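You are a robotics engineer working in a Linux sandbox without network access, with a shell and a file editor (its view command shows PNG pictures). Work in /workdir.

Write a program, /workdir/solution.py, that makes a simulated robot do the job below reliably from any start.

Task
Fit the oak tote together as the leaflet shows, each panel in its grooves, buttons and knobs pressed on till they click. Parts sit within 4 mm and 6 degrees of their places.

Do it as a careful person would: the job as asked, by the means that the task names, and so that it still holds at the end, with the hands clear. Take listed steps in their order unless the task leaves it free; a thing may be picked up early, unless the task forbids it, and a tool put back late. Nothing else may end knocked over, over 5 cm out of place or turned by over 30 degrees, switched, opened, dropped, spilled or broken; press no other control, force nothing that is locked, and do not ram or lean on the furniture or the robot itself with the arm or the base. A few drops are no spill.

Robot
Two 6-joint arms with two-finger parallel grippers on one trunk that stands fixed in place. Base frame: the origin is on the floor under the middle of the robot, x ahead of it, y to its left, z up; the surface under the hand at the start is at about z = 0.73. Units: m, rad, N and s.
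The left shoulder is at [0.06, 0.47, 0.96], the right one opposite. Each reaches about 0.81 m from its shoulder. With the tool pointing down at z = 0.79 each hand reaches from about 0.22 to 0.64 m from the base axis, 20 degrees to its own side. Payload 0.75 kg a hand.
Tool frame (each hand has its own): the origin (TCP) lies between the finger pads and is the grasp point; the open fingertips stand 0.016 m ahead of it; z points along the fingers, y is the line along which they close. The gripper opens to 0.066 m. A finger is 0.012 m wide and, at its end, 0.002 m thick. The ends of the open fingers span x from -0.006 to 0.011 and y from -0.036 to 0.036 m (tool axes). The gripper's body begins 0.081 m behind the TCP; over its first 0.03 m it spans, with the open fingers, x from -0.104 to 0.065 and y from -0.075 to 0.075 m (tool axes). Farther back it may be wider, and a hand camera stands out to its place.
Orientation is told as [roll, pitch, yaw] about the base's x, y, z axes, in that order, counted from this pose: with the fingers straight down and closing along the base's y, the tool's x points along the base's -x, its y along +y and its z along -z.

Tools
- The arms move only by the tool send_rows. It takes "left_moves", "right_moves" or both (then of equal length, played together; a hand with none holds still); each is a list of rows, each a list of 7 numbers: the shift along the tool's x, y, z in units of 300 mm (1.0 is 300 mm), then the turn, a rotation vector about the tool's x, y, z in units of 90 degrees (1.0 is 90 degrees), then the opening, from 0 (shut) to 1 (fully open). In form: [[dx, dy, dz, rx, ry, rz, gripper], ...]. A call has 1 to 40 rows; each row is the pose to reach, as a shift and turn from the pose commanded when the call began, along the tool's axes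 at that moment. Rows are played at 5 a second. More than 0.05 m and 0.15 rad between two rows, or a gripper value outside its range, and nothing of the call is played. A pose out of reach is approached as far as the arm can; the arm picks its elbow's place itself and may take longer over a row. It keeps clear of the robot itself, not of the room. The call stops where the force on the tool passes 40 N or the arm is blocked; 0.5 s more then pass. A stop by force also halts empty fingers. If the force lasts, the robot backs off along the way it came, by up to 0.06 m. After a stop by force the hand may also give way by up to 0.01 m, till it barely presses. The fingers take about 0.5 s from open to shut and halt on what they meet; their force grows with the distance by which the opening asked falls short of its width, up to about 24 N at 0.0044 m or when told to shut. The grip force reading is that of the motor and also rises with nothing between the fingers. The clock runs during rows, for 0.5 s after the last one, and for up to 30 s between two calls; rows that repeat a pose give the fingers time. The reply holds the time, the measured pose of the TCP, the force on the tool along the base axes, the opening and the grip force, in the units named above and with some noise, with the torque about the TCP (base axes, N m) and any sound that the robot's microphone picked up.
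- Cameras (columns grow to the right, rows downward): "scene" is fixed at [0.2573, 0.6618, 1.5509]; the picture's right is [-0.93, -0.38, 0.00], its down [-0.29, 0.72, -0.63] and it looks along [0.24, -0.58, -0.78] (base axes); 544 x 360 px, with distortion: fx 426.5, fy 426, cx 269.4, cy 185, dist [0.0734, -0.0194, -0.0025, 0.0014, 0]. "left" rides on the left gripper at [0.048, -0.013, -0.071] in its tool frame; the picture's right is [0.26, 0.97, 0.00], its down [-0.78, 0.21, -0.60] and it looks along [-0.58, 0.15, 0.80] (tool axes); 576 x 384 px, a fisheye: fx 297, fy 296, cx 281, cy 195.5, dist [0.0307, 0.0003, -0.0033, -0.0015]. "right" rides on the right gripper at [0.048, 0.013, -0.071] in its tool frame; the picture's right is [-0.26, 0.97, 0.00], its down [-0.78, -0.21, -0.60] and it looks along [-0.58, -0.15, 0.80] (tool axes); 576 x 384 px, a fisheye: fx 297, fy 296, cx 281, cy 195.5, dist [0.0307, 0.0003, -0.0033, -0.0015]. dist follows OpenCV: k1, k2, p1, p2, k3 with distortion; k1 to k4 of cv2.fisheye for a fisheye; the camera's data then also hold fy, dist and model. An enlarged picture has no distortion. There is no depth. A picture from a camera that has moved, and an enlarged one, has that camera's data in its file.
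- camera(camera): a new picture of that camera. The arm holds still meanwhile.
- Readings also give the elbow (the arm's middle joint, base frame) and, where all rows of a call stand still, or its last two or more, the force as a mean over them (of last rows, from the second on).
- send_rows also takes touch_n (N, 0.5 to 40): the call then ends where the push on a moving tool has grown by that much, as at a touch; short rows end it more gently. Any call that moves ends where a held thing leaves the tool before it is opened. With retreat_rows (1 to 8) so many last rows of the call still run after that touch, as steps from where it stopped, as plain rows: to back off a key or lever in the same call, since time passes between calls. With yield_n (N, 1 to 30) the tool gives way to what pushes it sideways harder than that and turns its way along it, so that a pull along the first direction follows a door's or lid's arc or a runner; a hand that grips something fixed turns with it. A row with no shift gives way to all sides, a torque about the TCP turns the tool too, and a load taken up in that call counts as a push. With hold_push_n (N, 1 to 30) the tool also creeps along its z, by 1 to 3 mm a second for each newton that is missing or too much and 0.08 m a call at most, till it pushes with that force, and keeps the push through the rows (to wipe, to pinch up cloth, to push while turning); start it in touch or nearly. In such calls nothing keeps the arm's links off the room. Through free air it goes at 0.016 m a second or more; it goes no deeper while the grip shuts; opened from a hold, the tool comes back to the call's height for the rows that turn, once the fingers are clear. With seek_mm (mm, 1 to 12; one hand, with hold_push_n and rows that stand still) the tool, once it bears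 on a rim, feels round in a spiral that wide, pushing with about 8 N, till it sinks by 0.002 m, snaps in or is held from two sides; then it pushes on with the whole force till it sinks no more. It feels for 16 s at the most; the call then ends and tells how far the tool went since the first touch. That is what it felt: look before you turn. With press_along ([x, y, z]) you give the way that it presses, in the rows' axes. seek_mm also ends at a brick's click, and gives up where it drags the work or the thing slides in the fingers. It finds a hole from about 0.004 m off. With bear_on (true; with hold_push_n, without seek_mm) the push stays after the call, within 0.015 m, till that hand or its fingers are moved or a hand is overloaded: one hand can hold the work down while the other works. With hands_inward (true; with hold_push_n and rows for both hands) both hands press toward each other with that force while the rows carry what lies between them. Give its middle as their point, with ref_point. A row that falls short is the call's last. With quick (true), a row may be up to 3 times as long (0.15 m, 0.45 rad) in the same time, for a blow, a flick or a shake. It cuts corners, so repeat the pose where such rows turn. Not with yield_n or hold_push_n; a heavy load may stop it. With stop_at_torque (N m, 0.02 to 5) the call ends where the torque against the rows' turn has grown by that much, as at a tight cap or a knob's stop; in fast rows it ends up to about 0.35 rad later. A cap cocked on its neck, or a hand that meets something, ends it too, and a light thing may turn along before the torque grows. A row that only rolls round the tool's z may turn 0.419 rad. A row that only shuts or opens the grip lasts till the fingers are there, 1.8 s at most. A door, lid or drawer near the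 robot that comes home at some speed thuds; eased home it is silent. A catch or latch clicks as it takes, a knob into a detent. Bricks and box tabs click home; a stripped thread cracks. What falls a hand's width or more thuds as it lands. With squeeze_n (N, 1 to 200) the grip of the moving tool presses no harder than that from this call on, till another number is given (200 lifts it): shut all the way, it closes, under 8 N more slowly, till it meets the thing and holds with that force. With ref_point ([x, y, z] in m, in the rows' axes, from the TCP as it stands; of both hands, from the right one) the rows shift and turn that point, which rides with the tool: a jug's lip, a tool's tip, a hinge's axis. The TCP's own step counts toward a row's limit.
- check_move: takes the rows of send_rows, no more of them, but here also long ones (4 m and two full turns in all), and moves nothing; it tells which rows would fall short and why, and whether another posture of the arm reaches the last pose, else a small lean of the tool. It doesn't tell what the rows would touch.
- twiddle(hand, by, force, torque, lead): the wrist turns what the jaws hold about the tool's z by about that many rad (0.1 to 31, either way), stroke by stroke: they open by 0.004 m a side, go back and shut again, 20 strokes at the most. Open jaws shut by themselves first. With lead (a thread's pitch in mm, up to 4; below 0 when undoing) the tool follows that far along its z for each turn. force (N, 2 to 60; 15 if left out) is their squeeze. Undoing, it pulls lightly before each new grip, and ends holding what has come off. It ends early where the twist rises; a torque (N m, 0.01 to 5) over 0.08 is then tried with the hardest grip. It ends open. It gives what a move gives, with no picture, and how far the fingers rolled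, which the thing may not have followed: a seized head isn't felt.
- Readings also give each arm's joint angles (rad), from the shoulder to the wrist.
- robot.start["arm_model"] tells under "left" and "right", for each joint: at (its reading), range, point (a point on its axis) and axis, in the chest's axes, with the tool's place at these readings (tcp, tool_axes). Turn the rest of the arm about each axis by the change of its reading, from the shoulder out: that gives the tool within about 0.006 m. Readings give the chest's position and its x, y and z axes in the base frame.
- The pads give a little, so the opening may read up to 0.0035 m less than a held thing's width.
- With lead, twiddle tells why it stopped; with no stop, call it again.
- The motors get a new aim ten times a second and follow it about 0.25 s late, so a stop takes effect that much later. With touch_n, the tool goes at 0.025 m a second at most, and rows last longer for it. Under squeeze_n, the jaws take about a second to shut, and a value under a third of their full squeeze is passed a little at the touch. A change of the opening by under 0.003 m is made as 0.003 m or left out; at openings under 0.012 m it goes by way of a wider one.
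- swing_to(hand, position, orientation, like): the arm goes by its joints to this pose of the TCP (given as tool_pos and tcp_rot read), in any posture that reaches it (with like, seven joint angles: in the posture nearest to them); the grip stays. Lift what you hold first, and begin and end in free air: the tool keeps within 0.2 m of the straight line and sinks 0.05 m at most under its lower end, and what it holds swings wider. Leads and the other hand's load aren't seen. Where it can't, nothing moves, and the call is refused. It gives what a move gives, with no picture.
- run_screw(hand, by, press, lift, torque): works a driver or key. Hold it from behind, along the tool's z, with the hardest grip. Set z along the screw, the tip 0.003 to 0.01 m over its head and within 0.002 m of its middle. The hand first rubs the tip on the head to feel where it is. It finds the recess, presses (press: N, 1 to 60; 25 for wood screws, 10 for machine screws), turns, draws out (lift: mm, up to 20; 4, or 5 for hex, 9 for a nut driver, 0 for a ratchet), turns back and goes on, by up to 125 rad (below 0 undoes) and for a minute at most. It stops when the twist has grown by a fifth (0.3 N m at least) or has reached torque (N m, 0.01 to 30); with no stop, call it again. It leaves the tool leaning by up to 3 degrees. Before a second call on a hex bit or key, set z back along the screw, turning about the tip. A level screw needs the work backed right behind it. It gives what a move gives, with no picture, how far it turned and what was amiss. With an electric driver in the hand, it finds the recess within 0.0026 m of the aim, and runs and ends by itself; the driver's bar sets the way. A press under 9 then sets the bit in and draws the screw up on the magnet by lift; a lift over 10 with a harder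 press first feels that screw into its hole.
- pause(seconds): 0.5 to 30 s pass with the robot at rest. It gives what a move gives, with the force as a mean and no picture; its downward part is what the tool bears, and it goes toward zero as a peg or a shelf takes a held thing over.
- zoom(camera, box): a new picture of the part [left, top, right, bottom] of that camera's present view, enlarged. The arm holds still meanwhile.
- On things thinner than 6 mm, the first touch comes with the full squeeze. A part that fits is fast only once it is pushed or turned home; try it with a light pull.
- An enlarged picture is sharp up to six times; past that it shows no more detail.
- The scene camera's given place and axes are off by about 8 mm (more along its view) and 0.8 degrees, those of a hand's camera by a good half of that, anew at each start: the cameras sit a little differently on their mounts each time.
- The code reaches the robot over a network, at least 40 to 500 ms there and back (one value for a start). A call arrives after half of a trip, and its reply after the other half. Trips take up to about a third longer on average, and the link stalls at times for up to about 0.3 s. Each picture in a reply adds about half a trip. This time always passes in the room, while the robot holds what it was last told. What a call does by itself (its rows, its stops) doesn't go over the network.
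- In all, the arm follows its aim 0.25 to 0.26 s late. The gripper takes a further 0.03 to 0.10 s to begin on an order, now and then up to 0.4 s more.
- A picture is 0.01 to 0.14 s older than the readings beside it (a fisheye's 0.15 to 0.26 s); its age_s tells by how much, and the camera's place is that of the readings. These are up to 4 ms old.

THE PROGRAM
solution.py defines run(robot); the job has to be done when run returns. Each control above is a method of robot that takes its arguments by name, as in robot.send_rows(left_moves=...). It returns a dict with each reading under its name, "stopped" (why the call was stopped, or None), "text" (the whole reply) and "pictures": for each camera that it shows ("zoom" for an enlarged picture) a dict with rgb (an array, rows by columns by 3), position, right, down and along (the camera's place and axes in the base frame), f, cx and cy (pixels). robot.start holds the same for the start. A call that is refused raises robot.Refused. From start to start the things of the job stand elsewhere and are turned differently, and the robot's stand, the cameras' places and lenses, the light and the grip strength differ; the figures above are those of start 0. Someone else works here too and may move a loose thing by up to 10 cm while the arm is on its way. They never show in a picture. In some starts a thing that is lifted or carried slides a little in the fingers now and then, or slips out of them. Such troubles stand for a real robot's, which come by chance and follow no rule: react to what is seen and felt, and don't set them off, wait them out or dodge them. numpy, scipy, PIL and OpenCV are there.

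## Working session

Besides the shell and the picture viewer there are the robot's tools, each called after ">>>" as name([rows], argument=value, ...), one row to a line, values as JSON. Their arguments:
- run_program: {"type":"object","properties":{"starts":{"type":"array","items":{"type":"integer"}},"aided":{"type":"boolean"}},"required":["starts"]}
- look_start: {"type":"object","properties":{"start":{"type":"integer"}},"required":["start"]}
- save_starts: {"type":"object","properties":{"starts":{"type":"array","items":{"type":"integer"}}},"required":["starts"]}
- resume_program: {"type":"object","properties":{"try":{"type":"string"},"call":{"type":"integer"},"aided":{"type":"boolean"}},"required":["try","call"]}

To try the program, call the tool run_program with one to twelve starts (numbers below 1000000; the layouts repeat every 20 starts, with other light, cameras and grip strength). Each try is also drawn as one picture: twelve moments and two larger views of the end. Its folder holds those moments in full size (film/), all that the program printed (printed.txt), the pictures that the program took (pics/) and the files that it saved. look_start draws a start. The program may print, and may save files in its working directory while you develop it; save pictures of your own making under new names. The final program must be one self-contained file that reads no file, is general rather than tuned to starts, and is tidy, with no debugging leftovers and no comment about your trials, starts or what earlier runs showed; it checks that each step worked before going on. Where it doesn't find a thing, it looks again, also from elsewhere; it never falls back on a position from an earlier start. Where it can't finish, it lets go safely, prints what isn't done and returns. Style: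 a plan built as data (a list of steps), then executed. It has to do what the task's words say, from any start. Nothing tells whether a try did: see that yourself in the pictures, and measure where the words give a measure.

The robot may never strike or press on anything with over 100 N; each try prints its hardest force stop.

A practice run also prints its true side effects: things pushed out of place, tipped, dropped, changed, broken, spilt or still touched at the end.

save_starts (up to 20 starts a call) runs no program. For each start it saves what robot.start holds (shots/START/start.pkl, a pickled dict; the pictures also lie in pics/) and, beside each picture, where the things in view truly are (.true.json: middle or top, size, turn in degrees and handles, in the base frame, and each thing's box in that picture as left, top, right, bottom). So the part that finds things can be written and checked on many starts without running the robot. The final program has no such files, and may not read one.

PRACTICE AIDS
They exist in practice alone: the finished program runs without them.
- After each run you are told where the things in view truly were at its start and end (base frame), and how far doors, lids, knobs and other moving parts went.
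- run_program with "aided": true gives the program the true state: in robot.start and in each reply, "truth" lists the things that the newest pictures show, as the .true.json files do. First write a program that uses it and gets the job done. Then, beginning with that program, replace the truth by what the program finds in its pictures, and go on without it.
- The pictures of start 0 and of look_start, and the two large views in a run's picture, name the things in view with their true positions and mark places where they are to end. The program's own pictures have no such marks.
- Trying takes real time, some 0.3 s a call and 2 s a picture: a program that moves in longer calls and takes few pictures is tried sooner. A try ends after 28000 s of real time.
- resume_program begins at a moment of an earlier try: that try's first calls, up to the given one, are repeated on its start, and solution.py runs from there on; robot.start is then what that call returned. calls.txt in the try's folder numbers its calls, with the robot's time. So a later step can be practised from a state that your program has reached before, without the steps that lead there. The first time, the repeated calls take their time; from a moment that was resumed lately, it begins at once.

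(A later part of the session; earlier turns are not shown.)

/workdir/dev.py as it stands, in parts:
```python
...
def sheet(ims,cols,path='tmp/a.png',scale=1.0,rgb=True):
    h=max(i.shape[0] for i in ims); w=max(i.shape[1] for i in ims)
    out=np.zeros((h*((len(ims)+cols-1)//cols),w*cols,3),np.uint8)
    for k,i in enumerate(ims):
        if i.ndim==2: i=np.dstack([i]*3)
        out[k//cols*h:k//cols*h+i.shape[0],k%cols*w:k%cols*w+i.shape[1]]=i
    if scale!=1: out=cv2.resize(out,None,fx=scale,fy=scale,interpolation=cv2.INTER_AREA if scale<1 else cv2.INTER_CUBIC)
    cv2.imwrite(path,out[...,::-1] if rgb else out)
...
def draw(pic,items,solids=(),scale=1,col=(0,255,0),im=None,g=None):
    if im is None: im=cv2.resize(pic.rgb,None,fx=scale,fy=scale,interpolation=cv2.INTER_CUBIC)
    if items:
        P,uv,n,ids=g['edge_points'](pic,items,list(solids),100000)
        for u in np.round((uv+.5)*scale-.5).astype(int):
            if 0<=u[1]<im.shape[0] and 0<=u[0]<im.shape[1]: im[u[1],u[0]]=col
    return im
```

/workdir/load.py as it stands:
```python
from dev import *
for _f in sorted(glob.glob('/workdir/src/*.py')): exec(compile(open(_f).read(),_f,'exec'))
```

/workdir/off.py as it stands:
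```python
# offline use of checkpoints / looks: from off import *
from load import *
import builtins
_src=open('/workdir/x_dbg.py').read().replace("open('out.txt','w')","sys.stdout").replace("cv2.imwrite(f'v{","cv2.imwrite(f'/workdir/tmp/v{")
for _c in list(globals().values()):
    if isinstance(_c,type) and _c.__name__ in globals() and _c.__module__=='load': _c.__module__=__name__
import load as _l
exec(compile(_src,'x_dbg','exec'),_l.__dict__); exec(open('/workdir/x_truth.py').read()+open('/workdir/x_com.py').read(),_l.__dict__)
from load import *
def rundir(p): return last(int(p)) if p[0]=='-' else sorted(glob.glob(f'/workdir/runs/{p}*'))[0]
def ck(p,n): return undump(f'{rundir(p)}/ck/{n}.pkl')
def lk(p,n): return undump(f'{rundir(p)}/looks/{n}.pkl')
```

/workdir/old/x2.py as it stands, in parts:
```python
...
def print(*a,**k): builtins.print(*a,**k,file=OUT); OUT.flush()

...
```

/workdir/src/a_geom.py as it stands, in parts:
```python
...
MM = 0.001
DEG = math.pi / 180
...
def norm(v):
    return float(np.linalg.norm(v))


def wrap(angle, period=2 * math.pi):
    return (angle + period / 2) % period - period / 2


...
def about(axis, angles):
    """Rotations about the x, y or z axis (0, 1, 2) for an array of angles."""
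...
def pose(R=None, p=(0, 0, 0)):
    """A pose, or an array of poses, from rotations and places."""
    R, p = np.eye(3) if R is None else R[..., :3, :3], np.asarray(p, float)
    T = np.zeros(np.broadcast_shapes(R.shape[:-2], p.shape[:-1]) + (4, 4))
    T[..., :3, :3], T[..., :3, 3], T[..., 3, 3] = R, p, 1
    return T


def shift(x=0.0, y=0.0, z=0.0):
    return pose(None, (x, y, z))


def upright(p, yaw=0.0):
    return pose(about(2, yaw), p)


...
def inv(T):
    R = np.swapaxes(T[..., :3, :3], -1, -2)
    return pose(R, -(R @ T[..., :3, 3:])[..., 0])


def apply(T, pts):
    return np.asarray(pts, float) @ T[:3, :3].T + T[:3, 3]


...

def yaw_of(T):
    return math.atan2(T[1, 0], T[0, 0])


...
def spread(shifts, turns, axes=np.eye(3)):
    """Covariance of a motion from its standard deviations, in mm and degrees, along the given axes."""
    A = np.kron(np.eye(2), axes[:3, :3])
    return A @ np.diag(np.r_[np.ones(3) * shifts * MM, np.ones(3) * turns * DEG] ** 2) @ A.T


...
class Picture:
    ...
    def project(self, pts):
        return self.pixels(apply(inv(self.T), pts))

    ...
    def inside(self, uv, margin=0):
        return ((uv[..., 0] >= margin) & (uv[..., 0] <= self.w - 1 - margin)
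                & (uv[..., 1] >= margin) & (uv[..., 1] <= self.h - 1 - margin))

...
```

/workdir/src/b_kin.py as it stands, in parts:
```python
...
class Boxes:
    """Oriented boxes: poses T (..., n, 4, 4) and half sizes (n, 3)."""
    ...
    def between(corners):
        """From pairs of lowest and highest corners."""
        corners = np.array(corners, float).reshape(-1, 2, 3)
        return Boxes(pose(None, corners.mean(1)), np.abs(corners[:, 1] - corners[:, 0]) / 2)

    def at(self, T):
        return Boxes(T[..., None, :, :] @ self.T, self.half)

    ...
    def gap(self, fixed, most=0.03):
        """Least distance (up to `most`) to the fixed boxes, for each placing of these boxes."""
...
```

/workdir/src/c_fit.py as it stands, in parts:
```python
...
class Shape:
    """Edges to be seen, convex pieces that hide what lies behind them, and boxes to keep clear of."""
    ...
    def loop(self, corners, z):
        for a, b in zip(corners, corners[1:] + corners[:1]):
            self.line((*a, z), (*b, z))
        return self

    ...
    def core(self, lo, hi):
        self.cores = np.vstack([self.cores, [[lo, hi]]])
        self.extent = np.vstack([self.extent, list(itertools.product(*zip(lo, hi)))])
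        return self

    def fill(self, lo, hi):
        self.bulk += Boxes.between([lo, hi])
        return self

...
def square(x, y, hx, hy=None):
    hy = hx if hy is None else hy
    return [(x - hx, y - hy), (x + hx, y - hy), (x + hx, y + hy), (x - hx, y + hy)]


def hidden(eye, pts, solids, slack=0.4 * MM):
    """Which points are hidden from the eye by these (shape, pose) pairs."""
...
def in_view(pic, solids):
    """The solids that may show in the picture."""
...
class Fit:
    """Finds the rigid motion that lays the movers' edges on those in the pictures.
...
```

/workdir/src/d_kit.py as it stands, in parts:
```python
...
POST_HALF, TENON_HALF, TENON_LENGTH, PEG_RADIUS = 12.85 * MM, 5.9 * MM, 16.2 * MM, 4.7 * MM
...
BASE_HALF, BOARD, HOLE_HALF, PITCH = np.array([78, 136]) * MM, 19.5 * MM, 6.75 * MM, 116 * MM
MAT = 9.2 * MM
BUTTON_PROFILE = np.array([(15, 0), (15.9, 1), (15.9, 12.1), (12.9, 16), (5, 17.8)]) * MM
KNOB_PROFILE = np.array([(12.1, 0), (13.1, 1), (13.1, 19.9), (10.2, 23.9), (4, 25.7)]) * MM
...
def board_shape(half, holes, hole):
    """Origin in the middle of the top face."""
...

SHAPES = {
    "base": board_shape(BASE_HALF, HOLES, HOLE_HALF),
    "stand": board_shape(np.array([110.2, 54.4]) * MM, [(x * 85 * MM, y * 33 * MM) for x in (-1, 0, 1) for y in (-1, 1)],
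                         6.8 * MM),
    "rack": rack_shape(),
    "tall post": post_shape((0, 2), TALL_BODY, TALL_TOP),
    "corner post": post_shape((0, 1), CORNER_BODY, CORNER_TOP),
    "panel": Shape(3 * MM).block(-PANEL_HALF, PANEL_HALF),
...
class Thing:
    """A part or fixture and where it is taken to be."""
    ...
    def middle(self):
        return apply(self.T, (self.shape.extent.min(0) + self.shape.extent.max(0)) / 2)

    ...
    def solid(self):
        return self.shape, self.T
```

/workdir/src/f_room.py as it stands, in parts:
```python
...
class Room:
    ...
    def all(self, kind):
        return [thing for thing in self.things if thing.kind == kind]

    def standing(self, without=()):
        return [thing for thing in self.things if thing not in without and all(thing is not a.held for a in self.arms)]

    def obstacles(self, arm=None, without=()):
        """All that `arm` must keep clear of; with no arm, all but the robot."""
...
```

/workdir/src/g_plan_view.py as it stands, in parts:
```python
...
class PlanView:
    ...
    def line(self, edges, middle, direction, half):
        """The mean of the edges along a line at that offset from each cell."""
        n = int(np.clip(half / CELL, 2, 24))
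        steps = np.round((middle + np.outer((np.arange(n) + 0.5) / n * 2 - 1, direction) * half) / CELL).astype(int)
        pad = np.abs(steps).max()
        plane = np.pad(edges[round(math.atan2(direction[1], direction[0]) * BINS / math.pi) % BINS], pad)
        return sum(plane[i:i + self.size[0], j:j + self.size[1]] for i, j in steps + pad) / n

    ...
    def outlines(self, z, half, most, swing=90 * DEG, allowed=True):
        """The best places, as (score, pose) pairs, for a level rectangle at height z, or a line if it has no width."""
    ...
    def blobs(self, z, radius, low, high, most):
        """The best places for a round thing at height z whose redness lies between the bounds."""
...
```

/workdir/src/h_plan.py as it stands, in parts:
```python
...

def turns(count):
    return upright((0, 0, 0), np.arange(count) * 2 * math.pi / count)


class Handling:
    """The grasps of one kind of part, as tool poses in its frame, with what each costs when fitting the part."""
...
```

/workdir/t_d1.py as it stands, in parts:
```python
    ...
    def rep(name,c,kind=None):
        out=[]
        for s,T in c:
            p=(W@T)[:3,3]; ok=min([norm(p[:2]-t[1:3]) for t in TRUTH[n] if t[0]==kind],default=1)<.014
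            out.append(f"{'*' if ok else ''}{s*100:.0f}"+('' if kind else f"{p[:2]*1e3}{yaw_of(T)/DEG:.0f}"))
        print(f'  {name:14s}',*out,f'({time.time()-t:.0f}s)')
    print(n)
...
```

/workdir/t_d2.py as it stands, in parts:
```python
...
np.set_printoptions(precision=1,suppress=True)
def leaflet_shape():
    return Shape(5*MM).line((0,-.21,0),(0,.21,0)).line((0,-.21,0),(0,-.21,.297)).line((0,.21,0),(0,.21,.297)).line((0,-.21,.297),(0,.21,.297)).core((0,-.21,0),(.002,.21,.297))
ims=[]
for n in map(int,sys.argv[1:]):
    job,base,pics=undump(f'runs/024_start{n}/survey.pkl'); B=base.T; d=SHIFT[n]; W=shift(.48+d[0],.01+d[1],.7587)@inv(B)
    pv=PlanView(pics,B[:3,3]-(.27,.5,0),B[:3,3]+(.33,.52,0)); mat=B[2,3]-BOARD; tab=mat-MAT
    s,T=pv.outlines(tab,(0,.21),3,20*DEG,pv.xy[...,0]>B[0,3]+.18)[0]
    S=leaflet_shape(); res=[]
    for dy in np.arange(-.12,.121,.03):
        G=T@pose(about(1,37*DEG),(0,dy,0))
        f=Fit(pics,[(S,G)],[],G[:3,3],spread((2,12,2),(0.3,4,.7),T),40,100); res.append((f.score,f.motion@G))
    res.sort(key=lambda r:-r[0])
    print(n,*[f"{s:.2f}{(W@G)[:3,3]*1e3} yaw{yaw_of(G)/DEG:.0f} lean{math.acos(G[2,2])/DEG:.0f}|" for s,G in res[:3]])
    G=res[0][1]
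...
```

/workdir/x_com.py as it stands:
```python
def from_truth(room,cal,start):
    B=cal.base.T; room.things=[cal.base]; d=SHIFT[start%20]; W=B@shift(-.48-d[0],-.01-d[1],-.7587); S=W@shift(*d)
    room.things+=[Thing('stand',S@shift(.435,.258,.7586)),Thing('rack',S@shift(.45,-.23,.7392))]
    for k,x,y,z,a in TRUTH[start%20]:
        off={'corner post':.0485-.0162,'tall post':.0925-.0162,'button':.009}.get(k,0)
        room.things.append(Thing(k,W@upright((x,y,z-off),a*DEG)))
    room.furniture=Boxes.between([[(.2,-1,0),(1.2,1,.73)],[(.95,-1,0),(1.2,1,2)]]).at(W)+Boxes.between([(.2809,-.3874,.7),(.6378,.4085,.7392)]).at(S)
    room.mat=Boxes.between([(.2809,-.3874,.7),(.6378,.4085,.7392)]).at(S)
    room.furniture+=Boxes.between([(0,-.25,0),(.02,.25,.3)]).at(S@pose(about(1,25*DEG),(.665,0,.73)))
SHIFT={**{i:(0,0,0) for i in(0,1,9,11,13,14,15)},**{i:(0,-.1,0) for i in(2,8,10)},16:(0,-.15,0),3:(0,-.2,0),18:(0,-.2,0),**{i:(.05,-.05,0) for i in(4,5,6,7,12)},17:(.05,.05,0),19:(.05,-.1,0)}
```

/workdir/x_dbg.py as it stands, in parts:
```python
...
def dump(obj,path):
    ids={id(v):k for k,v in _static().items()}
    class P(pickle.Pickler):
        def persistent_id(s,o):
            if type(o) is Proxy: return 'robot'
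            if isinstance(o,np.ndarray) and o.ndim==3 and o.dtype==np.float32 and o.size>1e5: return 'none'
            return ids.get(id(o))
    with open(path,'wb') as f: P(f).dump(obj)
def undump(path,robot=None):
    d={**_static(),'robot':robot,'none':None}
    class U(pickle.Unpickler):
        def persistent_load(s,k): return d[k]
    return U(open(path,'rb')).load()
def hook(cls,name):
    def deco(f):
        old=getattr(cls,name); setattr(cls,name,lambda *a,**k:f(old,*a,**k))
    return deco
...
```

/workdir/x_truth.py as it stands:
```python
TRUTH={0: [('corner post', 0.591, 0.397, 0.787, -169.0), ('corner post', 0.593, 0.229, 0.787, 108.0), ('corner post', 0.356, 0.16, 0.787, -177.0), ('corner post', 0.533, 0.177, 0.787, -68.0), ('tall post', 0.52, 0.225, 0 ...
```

View /workdir/tmp/a.png

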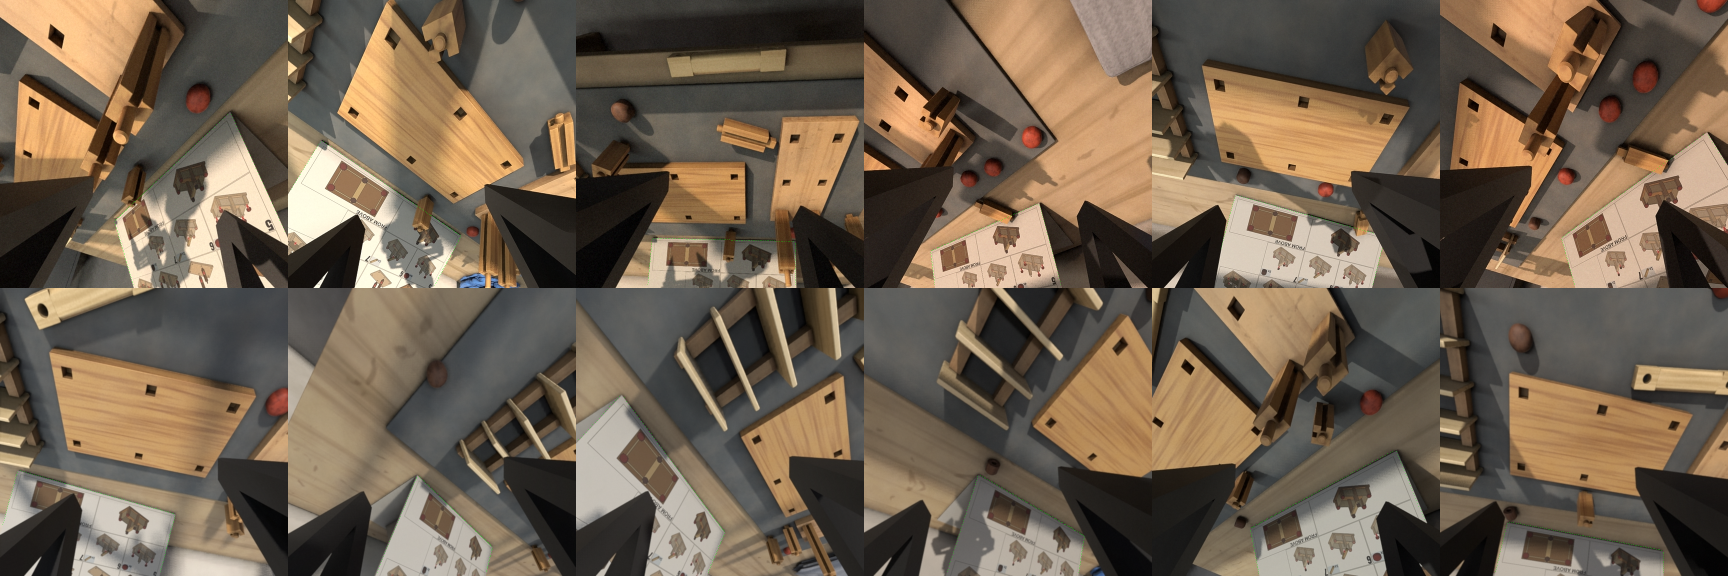

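```bash
cd /workdir && python - <<'E'
import re
p='src/d_kit.py'; s=open(p).read()
s=s.replace('''SHAPES = {
    "base"''','''def leaflet_shape():
    """Origin in the middle of the lower edge; z runs up the sheet and x points behind it."""
    shape, corners = Shape(5 * MM), [(0, -0.21, 0), (0, 0.21, 0), (0, 0.21, 0.297), (0, -0.21, 0.297)]
    for k in range(4):
        shape.line(corners[k - 1], corners[k])
    return shape.core((0, -0.21, 0), (0.002, 0.21, 0.297)).fill((0, -0.212, -0.005), (0.06, 0.212, 0.3))


SHAPES = {
    "mat": Shape(5 * MM).loop(square(0, 0, *MAT_HALF), 0).core((*-MAT_HALF, -MAT), (*MAT_HALF, 0)).fill(
        (*-MAT_HALF, -0.04), (*MAT_HALF, 0)),
    "leaflet": leaflet_shape(),
    "base"''')
s=s.replace("MAT = 9.2 * MM\n","MAT, MAT_HALF, STAND_HALF = 9.2 * MM, np.array([178.5, 398]) * MM, np.array([110.2, 54.4]) * MM\n")
s=s.replace('''board_shape(np.array([110.2, 54.4]) * MM, [(x * 85 * MM, y * 33 * MM) for x in (-1, 0, 1) for y in (-1, 1)],
                         6.8 * MM),''','''board_shape(STAND_HALF, [(x * 85 * MM, y * 33 * MM) for x in (-1, 0, 1) for y in (-1, 1)], HOLE_HALF),''')
open(p,'w').write(s)
E
cat > src/g_search.py <<'E'


# --------------------------------------------------------------------------------------
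# Telling what stands where
# --------------------------------------------------------------------------------------
LYING, ON_EDGE, LEVEL = about(1, math.pi / 2), about(0, math.pi / 2), np.eye(3)
ANY_LEVEL = (MAT, 0, MAT + BOARD / 2, MAT + BOARD)
RESTS = {   # how a kind of thing may rest, and the heights above the table of what may bear it
    "mat": [(LEVEL, (0,))],
    "stand": [(LEVEL, (MAT,))],
    "panel": [(LEVEL, (MAT + 4.7 * MM,))],
    "tall post": [(LEVEL, (MAT + BOARD - TENON_LENGTH,)), (LYING, ANY_LEVEL)],
    "corner post": [(LEVEL, (MAT, 0)), (LYING, ANY_LEVEL)],
    "bar": [(LEVEL, (MAT, 0)), (ON_EDGE, (MAT, 0)), (LEVEL, ANY_LEVEL[2:])],
}
TINTS = {"button": (0.42, 9), "knob": (0.1, 0.42)}
CAP_TURNS = [LEVEL, about(0, math.pi)] + [about(2, k * math.pi / 3) @ about(1, 27 * DEG) for k in range(6)] + [
    about(2, k * math.pi / 4) @ LYING for k in range(8)]
TWINS = {"corner post": turns(4), "tall post": turns(4)[:2]}   # turns that leave the outline as it is
SURE, LIKELY = 0.5, 0.4   # shares of a thing's edges that the pictures must show


class Search:
    """Finds things in pictures from many sides, within a window of the table."""

    def __init__(self, room, pics, lowest, highest):
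        self.room, self.pics, self.view = room, pics, PlanView(pics, lowest, highest)

    def weigh(self, kind, T, cov, guesses=30, count=6):
        """Fits a thing near pose T to the pictures that show it best; gives the share of edges found, and the pose."""
        thing = Thing(kind, T)
        solids = [one.solid() for one in self.room.standing()]
        points, worth = apply(T, thing.shape.extent[::1 + len(thing.shape.extent) // 16]), []
        for pic in self.pics:
            eye, screens = pic.T[:3, 3], [(shape, pic.T @ S) for shape, S in pic.screens]
            shown = pic.inside(pic.project(points), 5) & ((points - eye) @ pic.T[:3, 2] > 0)
            shown = shown & ~hidden(eye, points, screens + in_view(pic, solids), 2 * MM) if shown.any() else shown
            worth.append(shown.mean() ** 2 * pic.f[0] / norm(thing.middle() - eye))
        pics = [self.pics[k] for k in np.argsort(worth)[::-1][:count] if worth[k] > 0.15 * max(worth)]
        found = Fit(pics, [thing.solid()], solids, thing.middle(), cov, guesses, 90)
        return found.score * min(1.0, 0.4 + 0.2 * len(pics)), found.motion @ T

    def guesses(self, kind, most):
        """Batches of places, each with the poses in which the thing may be there and their covariance."""
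        shape, table = SHAPES[kind], self.room.table
        if kind in TINTS:
            radius, _, height = shape.extent.max(0)
            yield [([T @ pose(R) @ shift(z=-height / 2) for R in CAP_TURNS], spread((2.5, 2.5, 4), 9))
                   for share, T in self.view.blobs(table + MAT + height / 2, radius, *TINTS[kind], most) if share > 0.2]
        for R, supports in RESTS.get(kind, ()):
            body = shape.cores.reshape(-1, 3)
            body = (body[body[:, 2] >= 0] if kind in TWINS else body) @ R.T
            half, top = np.ptp(body, axis=0)[:2] / 2, np.r_[(body.min(0) + body.max(0))[:2] / 2, body[:, 2].max()]
            ways = [pose(about(2, yaw) @ about(1, pitch * DEG)) @ pose(R, -top)
                    for yaw, pitch in (itertools.product((0, math.pi), (0, -13, 13)) if R is LYING else [(0, 0)])]
            tilt = 5 if R is LYING or kind == "bar" else 0.7
            for support in supports:
                places = self.view.outlines(table + support + top[2] - (shape.extent @ R.T)[:, 2].min(), half, most)
                yield [([T @ way for way in ways], spread((2, 2, 0.8 + 0.6 * tilt), (tilt, tilt, 0.06 / max(half))))
                       for _, T in places]

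    def free(self, kind, T):
        """Whether a thing could be there without sinking into anything else."""
        return SHAPES[kind].bulk.at(T).gap(self.room.obstacles()) > -(0.02 if kind in ("tall post", "panel") else 0.006)

    def find(self, kind, count):
        """Adds what it finds of a kind to the room, looking on till it is sure of so many."""
        found, sure = [], 0
        for batch in self.guesses(kind, count + 3):
            for poses, cov in batch:
                if any(self.free(kind, T) for T in poses):
                    score, T = max((self.weigh(kind, T, cov) for T in poses), key=first)
                    if score > 0.75 * LIKELY:
                        found.append(max((self.weigh(kind, T @ twin, cov / 4, 10, 8)
                                          for twin in TWINS.get(kind, turns(1))), key=first))
            sure += self.admit(kind, found, SURE)
            if sure >= count:
                return sure
        return sure + self.admit(kind, found, LIKELY, count - sure)

    def admit(self, kind, found, least, most=99):
        added = 0
        for score, T in sorted(found, key=first, reverse=True):
            if score > least and added < most and self.free(kind, T):
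                self.room.things.append(Thing(kind, T))
                added += 1
        return added

    def find_leaflet(self, beyond):
        _, foot = self.view.outlines(self.room.table, (0, 0.21), 1, 20 * DEG, self.view.xy[..., 0] > beyond)[0]
        cov = spread((3, 12, 3), (0.3, 3, 0.7), foot)
        poses = [foot @ pose(about(1, 30 * DEG), (0, y, 4 * MM)) for y in np.linspace(-0.15, 0.15, 11)]
        self.room.things.append(Thing("leaflet", max((self.weigh("leaflet", T, cov, 30, 14) for T in poses), key=first)[1]))
E
python - <<'E'
p='/workdir/src/a_geom.py'; s=open(p).read()
s=s.replace('''def yaw_of(T):''','''def turns(count):
    return upright((0, 0, 0), np.arange(count) * 2 * math.pi / count)


def yaw_of(T):''')
s=s.replace('''def wrap(angle''','''def first(pair):
    return pair[0]


def wrap(angle''')
open(p,'w').write(s)
p='/workdir/src/h_plan.py'; s=open(p).read()
s=s.replace('''def turns(count):
    return upright((0, 0, 0), np.arange(count) * 2 * math.pi / count)


''','')
open(p,'w').write(s)
E
cat > t_d3.py <<'E'
from off import *
import time, load
np.set_printoptions(precision=0,suppress=True)
LOG=[]
@hook(Search,'admit')
def _(old,s,kind,found,*a):
    LOG[:]=found; return old(s,kind,found,*a)
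for n in map(int,sys.argv[1:]):
    job,base,pics=undump(f'runs/024_start{n}/survey.pkl'); B=base.T; d=SHIFT[n]; W=shift(.48+d[0],.01+d[1],.7587)@inv(B)
    room=job.room; room.table=B[2,3]-BOARD-MAT; room.furniture=Boxes.between([(.2,-1,0),(1.2,1,room.table)]); room.things=[]
    t=time.time(); S=Search(room,pics,B[:3,3]-(.27,.5,0),B[:3,3]+(.33,.52,0)); print(n)
    def rep(kind,count):
        S.find(kind,count); out=[]
        for s,T in sorted(LOG,key=first,reverse=True)[:count+4]:
            th=Thing(kind,W@T); p=th.middle(); used=any(T is x.T for x in room.things)
            e=min([(norm(p-t[1:4]),t[4]) for t in TRUTH[n] if t[0]==kind],default=(1,0))
            tilt=math.acos(np.clip(T[2,2],-1,1))/DEG
            out.append(f"{'+' if used else '-'}{s*100:.0f}"+(f"(e{e[0]*1e3:.0f}" if e[0]<.014 else f"({p*1e3}")+(f" t{tilt:.0f}" if tilt>3 else '')+(f" y{wrap(yaw_of(T)-e[1]*DEG)/DEG:.0f}" if kind=='corner post' and e[0]<.014 and used else '')+")")
        print(f'  {kind:11s}',*out,f'{time.time()-t:.0f}s')
    rep('mat',1); room.things.append(base); S.find_leaflet(B[0,3]+.18)
    for kind,count in [('stand',1),('tall post',2),('panel',6),('corner post',4),('bar',1),('button',4),('knob',2)]: rep(kind,count)
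    dump((job,base),f'tmp/found{n}.pkl')
E
export OMP_NUM_THREADS=1 OPENBLAS_NUM_THREADS=1; (python t_d3.py 3 > tmp/o1.txt 2>&1 &  python t_d3.py 14 > tmp/o2.txt 2>&1; wait); cat tmp/o1.txt tmp/o2.txt
```

```text
3
  mat         4s
  stand       +47([435.  58. 749.]) 8s
  tall post   +55(e1) +53(e1) 9s
  panel       +52(e1) +51(e0) +50(e0) -48(e0) -47(e1) -45(e1) 11s
  corner post +57(e1 y-1) +56(e1 y0) +54(e1 y-1) +54(e1 t90 y-1) 19s
  bar         +44(e1 t91) 25s
  button      +84(e1) +71(e1) +71(e0 t28) +64([392. 227. 738.]) 31s
  knob        +68([ 284. -348.  752.]) +57([ 307. -239.  752.]) 34s
14
  mat         4s
  stand       -36([434. 258. 749.]) 8s
  tall post   +51(e1) +50(e1) -47([545.  69. 746.] t90) -44([545.  69. 746.] t90) -32([545. -50. 747.] t89) 25s
  panel       +41(e1) +41(e2) -39(e1) -37(e3) -36(e2) -34(e1) 26s
  corner post +55(e1 y0) +47(e1 t90 y2) +46(e2 y-0) +46(e1 y-0) 44s
  bar         +46(e0) -46(e0) -45(e0) -30(e4 t88) 49s
  button      +76(e0) +73(e0) +73(e1) +70([587. 235. 748.]) 53s
  knob        +57([594. -87. 752.]) +41([ 400. -317.  750.] t6) 56s
```

```bash
cd /workdir && python - <<'E'
p='src/g_search.py'; s=open(p).read()
a=s.index("    def free(self"); b=s.index("    def admit(")
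s=s[:a]+'''    def free(self, kind, T):
        """Whether a thing could be there without sinking into anything but its own holder."""
        holders = self.room.all(HOLDERS.get(kind)) if T[2, 2] > 0.95 else []
        return kind == "mat" or SHAPES[kind].bulk.at(T).gap(self.room.obstacles(without=holders)) > -6 * MM

    def find(self, kind, count):
        """Adds what it finds of a kind to the room, looking on till it is sure of so many."""
        found, sure = [], 0
        for batch in self.guesses(kind, count + 3):
            for outline, poses, cov in batch:
                if any(self.free(kind, T) for T in poses):
                    score, T = max((self.weigh(kind, T, cov) for T in poses), key=first)
                    if score > 0.25:
                        score, T = max((self.weigh(kind, T @ twin, cov / 4, 10, 8) for twin in TWINS.get(kind, turns(1))), key=first)
                        found.append((math.sqrt(score * outline), T, score, outline))
            sure += self.admit(kind, found, SURE)
            if sure >= count:
                return sure
        return sure + self.admit(kind, found, LIKELY, count - sure)

'''+s[b:]
s=s.replace("for score, T in sorted(found","for score, T, *_ in sorted(found")
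s=s.replace("yield [([T @ pose(R)","yield [(share, [T @ pose(R)").replace("yield [([T @ way","yield [(share, [T @ way").replace("for _, T in places]","for share, T in places]")
s=s.replace("SURE, LIKELY = 0.5, 0.4","HOLDERS = {\"tall post\": \"stand\", \"panel\": \"rack\"}\nSURE, LIKELY = 0.48, 0.35")
open(p,'w').write(s)
p='t_d3.py'; s=open(p).read()
s=s.replace("for s,T in sorted","for s,T,a,b in sorted").replace('''{s*100:.0f}"+''','''{s*100:.0f}:{a*100:.0f},{b*100:.0f}"+''').replace("[:count+4]","[:count+3]")
open(p,'w').write(s)
E
export OMP_NUM_THREADS=1 OPENBLAS_NUM_THREADS=1; (python t_d3.py 1 2 3 7 10 > tmp/o1.txt 2>&1 &  python t_d3.py 11 12 14 16 19 > tmp/o2.txt 2>&1; wait); cat tmp/o1.txt tmp/o2.txt | sed 's/\. */ /g; s/\[//g; s/\]//g'
```

```text
1
  mat         +45:38,53(458 12 734 ) -35:30,41(459 122 734 ) -27:26,28(394 9 735 ) 6s
  stand       +48:35,67(433 258 748 ) 9s
  tall post   +46:45,47(e1) +45:43,46(e1) 18s
  panel       +56:52,59(e1) +55:48,63(e0) +55:51,59(e1) +53:49,58(e1) +53:49,58(e1) +49:46,53(e0) -39:34,45( 381 -209 778 ) -37:31,44( 427 -211 779 ) -35:29,43( 335 -209 778 ) 20s
  corner post +50:45,55(e2 y-1) +47:45,49(e0 y0) +46:45,48(e2 t76 y-3) -44:40,49(e3 t77) +43:46,41(e1 y-1) -36:34,38(e5 t71) -35:27,46(e8 t85) 37s
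  bar         +58:45,75(e0) 37s
  button      +69:58,83(e1) +65:55,77(e3 t16) +63:63,64(e2) +62:48,81(309 158 743  t172) 42s
  knob        +67:55,81( 527 -387 752 ) +63:55,72( 292 -260 752 ) 44s
2
  mat         +47:43,52(458 -88 736 ) -38:35,41(460 25 732 ) -33:37,30( 458 -177 735 ) 5s
  stand       +52:41,65(435 158 750 ) 8s
  tall post   +52:55,49(e1) +52:48,56(e1) 10s
  panel       +58:53,64(e1) +56:48,66(e1) +55:44,68(e1) +54:49,61(e1) +54:47,62(e1) +54:49,58(e1) -43:35,52( 426 -311 779 ) 12s
  corner post +53:51,55(e1 y1) +51:46,57(e2 y-0) +49:48,51(e1 t78 y-1) +48:54,43(e2 y-1) 20s
  bar         +51:42,61(e1) 20s
  button      +80:79,82(354 14 748 ) +76:71,80(e1) -74:74,74(e4 t176) +74:79,70(e2) 25s
  knob        +64:60,70( 401 -489 752 ) -56:49,65( 297 -489 747  t177) -0:0,25( 808 -290 756  t27) 27s
3
  mat         +51:47,55( 459 -190 734 ) -35:31,41(459 -80 735 ) -32:28,37( 494 -189 733 ) 4s
  stand       +57:47,68(435 58 749 ) 8s
  tall post   +53:55,51(e1) +49:52,46(e1) 9s
  panel       +57:52,63(e1) +56:48,64(e0) +55:47,64(e1) +55:50,59(e0) +54:51,57(e0) +53:45,63(e1) -39:31,49( 335 -415 777 ) -38:29,49( 427 -405 778 ) 11s
  corner post +61:56,66(e1 y0) +60:54,67(e1 t90 y-1) +55:57,52(e1 y-1) +54:54,54(e1 y-1) 19s
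  bar         +49:44,56(e1 t91) 22s
  button      +74:84,65(e1) +73:71,75(e0 t29) +70:71,69(e1) +68:66,70(392 227 738 ) 27s
  knob        +68:56,81( 307 -239 752 ) +66:67,65( 284 -348 752 ) 31s
7
  mat         +48:42,55(509 -38 735 ) -36:33,39(509 59 734 ) 5s
  stand       +48:39,58(485 208 748 ) 8s
  tall post   +49:49,48(e1) +48:49,47(e0) 10s
  panel       +56:49,64(e0) +55:51,59(e1) +55:45,66(e1) +54:48,59(e1) +52:46,59(e2) +51:43,61(e1) -40:31,51( 523 -264 778 ) -38:30,50( 478 -294 778 ) 12s
  corner post +53:50,56(e2 t90 y-14) +50:47,53(e1 y-1) +49:50,48(e1 y-1) 29s
  bar         +59:50,70(e0) 30s
  button      +74:68,81(e6 t179) +69:69,68(313 267 738  t4) +68:71,66(e2) +68:73,64(e1) 34s
  knob        +65:55,77( 548 -422 752  t5) +59:48,72( 314 -161 742  t3) 36s
10
  mat         +39:31,48(457 -90 732 ) -33:31,35(457 21 735 ) -27:28,26( 457 -185 735 ) 4s
  stand       +50:38,65(434 158 749 ) 7s
  tall post   +45:40,51(e2) +44:43,45(e1) 16s
  panel       +53:46,62(e3) +53:42,65(e2) +52:42,64(e1) +52:40,66(e2) +51:44,59(e3) +49:39,63(e2) -39:31,48( 380 -345 775 ) -35:25,50( 426 -306 778 ) 18s
  corner post +55:51,58(e2 y-1) +53:51,54(e1 y0) +45:40,52(e2 t90 y-1) +45:44,46(e1 y-0) 34s
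  bar         +57:45,71(e0) 34s
  button      +67:56,79(e2) +65:62,68(e3 t21) +64:53,77(504 309 747  t3) -60:56,64(e6 t176) 38s
  knob        +68:55,83( 517 -463 746  t179) +48:56,42( 608 -333 750 ) 41s
11
  mat         +48:42,54(458 11 734 ) -35:32,38(457 125 736 ) -26:24,28(422 7 735 ) 5s
  stand       +53:43,64(435 258 749 ) 8s
  tall post   +46:47,46(e0) +46:50,41(e0) 17s
  panel       +52:41,67(e1) +52:40,67(e1) +51:38,68(e2) +51:39,66(e1) +51:42,62(e1) +48:36,65(e3) -36:27,47( 334 -211 777 ) -34:25,47( 380 -210 777 ) 19s
  corner post +55:46,65(e1 y-1) +54:56,51(e1 y-0) +51:46,56(e1 y-0) +50:50,49(e1 y-0) 22s
  bar         +49:41,57(e3 t89) -33:27,41(e11 t89) 24s
  button      +78:74,82(610 210 748 ) +74:67,83(e0) +65:69,61(e1 t36) +64:58,71(e1 t5) 30s
  knob        +65:56,76( 348 -147 752 ) +58:47,72( 350 -385 752 ) 32s
12
  mat         +44:42,46(507 -41 734 ) -33:33,34(507 74 733 ) 7s
  stand       +47:38,59(484 209 748 ) 11s
  tall post   +46:41,53(e1) +45:41,49(e1) 19s
  panel       +52:46,60(e1) +52:43,63(e2) +52:49,54(e1) +50:45,56(e1) +48:39,59(e2) -47:39,58(e1) -35:26,47(e14) -35:27,44( 476 -257 779 ) 21s
  corner post +50:48,53(e1 y0) +48:48,49(e2 t97 y-1) +48:40,57(e2 t90 y36) +41:38,45(e1 y1) -37:40,35(e2 t90) 35s
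  bar         +61:52,70(e0) 35s
  button      +65:60,70(e2 t8) +63:55,72(316 163 742  t10) +62:50,78(e3 t6) +46:62,34(e3 t5) 40s
  knob        +67:52,87( 414 -163 752  t4) +64:49,84( 719 -179 743  t89) 43s
14
  mat         +52:49,55(458 12 734 ) -37:33,42(457 123 737 ) -31:31,32(397 11 736 ) -30:29,31(421 12 734 ) 4s
  stand       +48:36,64(435 258 749 ) 8s
  tall post   +52:52,53(e1) +50:52,47(e1) 9s
  panel       +52:41,65(e2) +51:41,63(e1) +50:39,63(e1) +48:36,65(e2) -47:37,60(e3) -43:34,53(e1) -34:25,47( 379 -208 778 ) 11s
  corner post +61:55,68(e1 y0) +52:46,59(e2 y-0) +51:46,57(e1 y-0) +44:46,43(e1 t90 y2) -34:28,41(299 -36 739  t70) -33:25,43(304 -61 743  t87) 29s
  bar         +55:45,65(e0) 30s
  button      -84:80,88(e4 t173) +76:73,79(587 235 748  t3) +73:77,68(e1 t7) +66:78,56(e0 t7) 34s
  knob        -73:59,90(594 -87 748  t179) +54:42,70( 400 -317 751  t6) 37s
16
  mat         +50:45,55( 457 -140 736 ) -38:36,39(458 -29 734 ) -30:30,31( 395 -141 736 ) -29:29,30( 503 -141 736 ) 5s
  stand       +55:49,63(434 108 750 ) 8s
  tall post   +54:55,53(e1) +52:55,50(e1) 10s
  panel       +52:43,63(e1) +52:44,62(e1) +52:43,63(e2) +52:41,65(e2) +51:45,58(e1) +49:40,60(e2) -36:26,51( 472 -364 779 ) -36:25,50( 426 -354 779 ) 12s
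  corner post +54:46,64(e1 t90 y0) +52:51,54(e2 y-0) +46:49,42(e1 y0) +44:47,41(e0 t63 y101) 27s
  bar         +64:51,80(e1) 29s
  button      +77:78,75(603 27 748 ) +72:76,68(e1 t6) +68:69,67(e1 t27) -65:71,60(e1 t7) 33s
  knob        +63:51,79( 492 -496 747  t178) +63:52,78( 619 -321 752 ) 36s
19
  mat         +46:43,50(506 -90 736 ) -37:35,38(509 25 734 ) -28:27,30(555 -90 732 ) -28:28,27(473 -90 735 ) 4s
  stand       +55:48,64(484 158 750 ) 7s
  tall post   +53:57,48(e1) +52:57,48(e1) 8s
  panel       +51:45,58(e6) +51:41,62(e4) +50:37,66(e4) -48:38,60(e2) -46:35,61(e2) -44:31,64(e2) -39:30,52( 475 -306 774 ) 10s
  corner post +51:53,49(e2 y-0) +50:56,45(e1 y-0) +49:49,50(e1 y0) +49:43,55(e2 y-1) 12s
  bar         +51:50,52(e2 t16) 13s
  button      +79:82,75(e2) +77:79,76(566 318 746  t28) +74:75,73(e2 t22) +72:81,64(e1) 17s
  knob        +59:48,74( 454 -469 752 ) +51:34,77( 314 -312 748  t17) 19s
```

```bash
cd /workdir && cat > t_d4.py <<'E'
from off import *
# crops of survey pictures round a point given in the truth frame: N x y z (mm) [overlay found]
n=int(sys.argv[1]); job,base,pics=undump(f'runs/024_start{n}/survey.pkl'); d=SHIFT[n]; W=shift(.48+d[0],.01+d[1],.7587)@inv(base.T)
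fj,_=undump(f'tmp/found{n}.pkl'); ims=[]
a=np.array(sys.argv[2:],float).reshape(-1,3)*1e-3
for P in a:
    P=apply(inv(W),P); row=[]
    for p in pics:
        uv=p.project(P)
        if p.inside(uv,30) and not hidden(p.T[:3,3],P[None],[(s,p.T@T) for s,T in p.screens])[0] and (P-p.T[:3,3])@p.T[:3,2]>0:
            sol=[t.solid() for t in fj.room.things]
            im=draw(p,[t.solid() for t in fj.room.things if norm(t.middle()-P)<.03],sol,2,g=globals())
            im=np.pad(im,((140,140),(140,140),(0,0))); u,v=(uv*2).astype(int)+140; row.append(im[v-110:v+110,u-110:u+110])
    ims+=(row+[np.zeros((220,220,3),np.uint8)]*8)[:8]
sheet(ims,8)
E
export OMP_NUM_THREADS=1 OPENBLAS_NUM_THREADS=1; python - <<'E'
from off import *
for n in (7,12,19): print(n,[t[1:] for t in TRUTH[n] if t[0] in('corner post',)], [t[1:4] for t in TRUTH[n] if t[0]=='panel'][:2])
for n in (7,19):
  j,b=undump(f'tmp/found{n}.pkl'); d=SHIFT[n]; W=shift(.48+d[0],.01+d[1],.7587)@inv(b.T)
  print([np.round(apply(W,t.middle())*1e3,1).tolist() for t in j.room.things if t.kind in('panel','corner post')])
E
```

```text
7 [(0.532, 0.294, 0.787, -128.0), (0.422, 0.287, 0.787, 95.0), (0.743, 0.262, 0.743, 96.0), (0.389, 0.122, 0.787, -98.0)] [(0.385, -0.28, 0.778), (0.431, -0.28, 0.778)]
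12 [(0.415, 0.393, 0.748, 11.0), (0.452, 0.329, 0.752, 142.0), (0.636, -0.028, 0.787, 1.0), (0.638, 0.178, 0.787, 128.0)] [(0.385, -0.28, 0.778), (0.431, -0.28, 0.778)]
19 [(0.633, 0.285, 0.787, -86.0), (0.331, -0.032, 0.787, -175.0), (0.657, 0.138, 0.787, 110.0), (0.618, 0.084, 0.787, -143.0)] [(0.385, -0.33, 0.778), (0.431, -0.33, 0.778)]
[[569.2, -279.9, 777.8], [385.2, -279.6, 777.7], [523.2, -278.8, 778.3], [615.1, -279.9, 777.1], [431.3, -278.7, 777.3], [476.7, -278.7, 778.4], [532.6, 294.0, 786.9], [389.3, 122.5, 787.1], [744.3, 261.1, 742.4]]
[[382.2, -327.7, 773.4], [474.6, -328.4, 774.8], [520.1, -328.5, 780.3], [382.2, -327.7, 773.4], [474.6, -328.4, 774.8], [520.1, -328.5, 780.3], [632.1, 285.4, 788.6], [618.1, 84.5, 787.9], [656.6, 138.5, 787.9], [330.3, -31.6, 789.0]]
```

```bash
cd /workdir && export OMP_NUM_THREADS=1 OPENBLAS_NUM_THREADS=1; python t_d4.py 7 422 287 787 743 262 743; cp tmp/a.png tmp/b.png; python t_d4.py 19 385 -330 790 520 -330 790; cp tmp/a.png tmp/c.png;  python t_d4.py 12 719 -179 743; python -c "
import cv2,numpy as np
cv2.imwrite('tmp/a.png',np.vstack([cv2.imread(f'tmp/{x}.png') for x in 'bca']))"; grep sight runs/024_start19/out.txt | tr '\n' ' '; sed -n 1,60p runs/024_start7/printed.txt | head -30; ls runs/024_start7
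```

```text
 sight left 0.86/74  sight left 0.85/83  sight left 0.85/89  sight left 0.81/74  sight left 0.85/84  sight right 0.78/73  sight right 0.81/80  sight right 0.81/75  sight right 0.82/79  sight right 0.83/81 calls.txt
film
film.png
out.txt
pics
printed.txt
solution.py
survey.pkl
```

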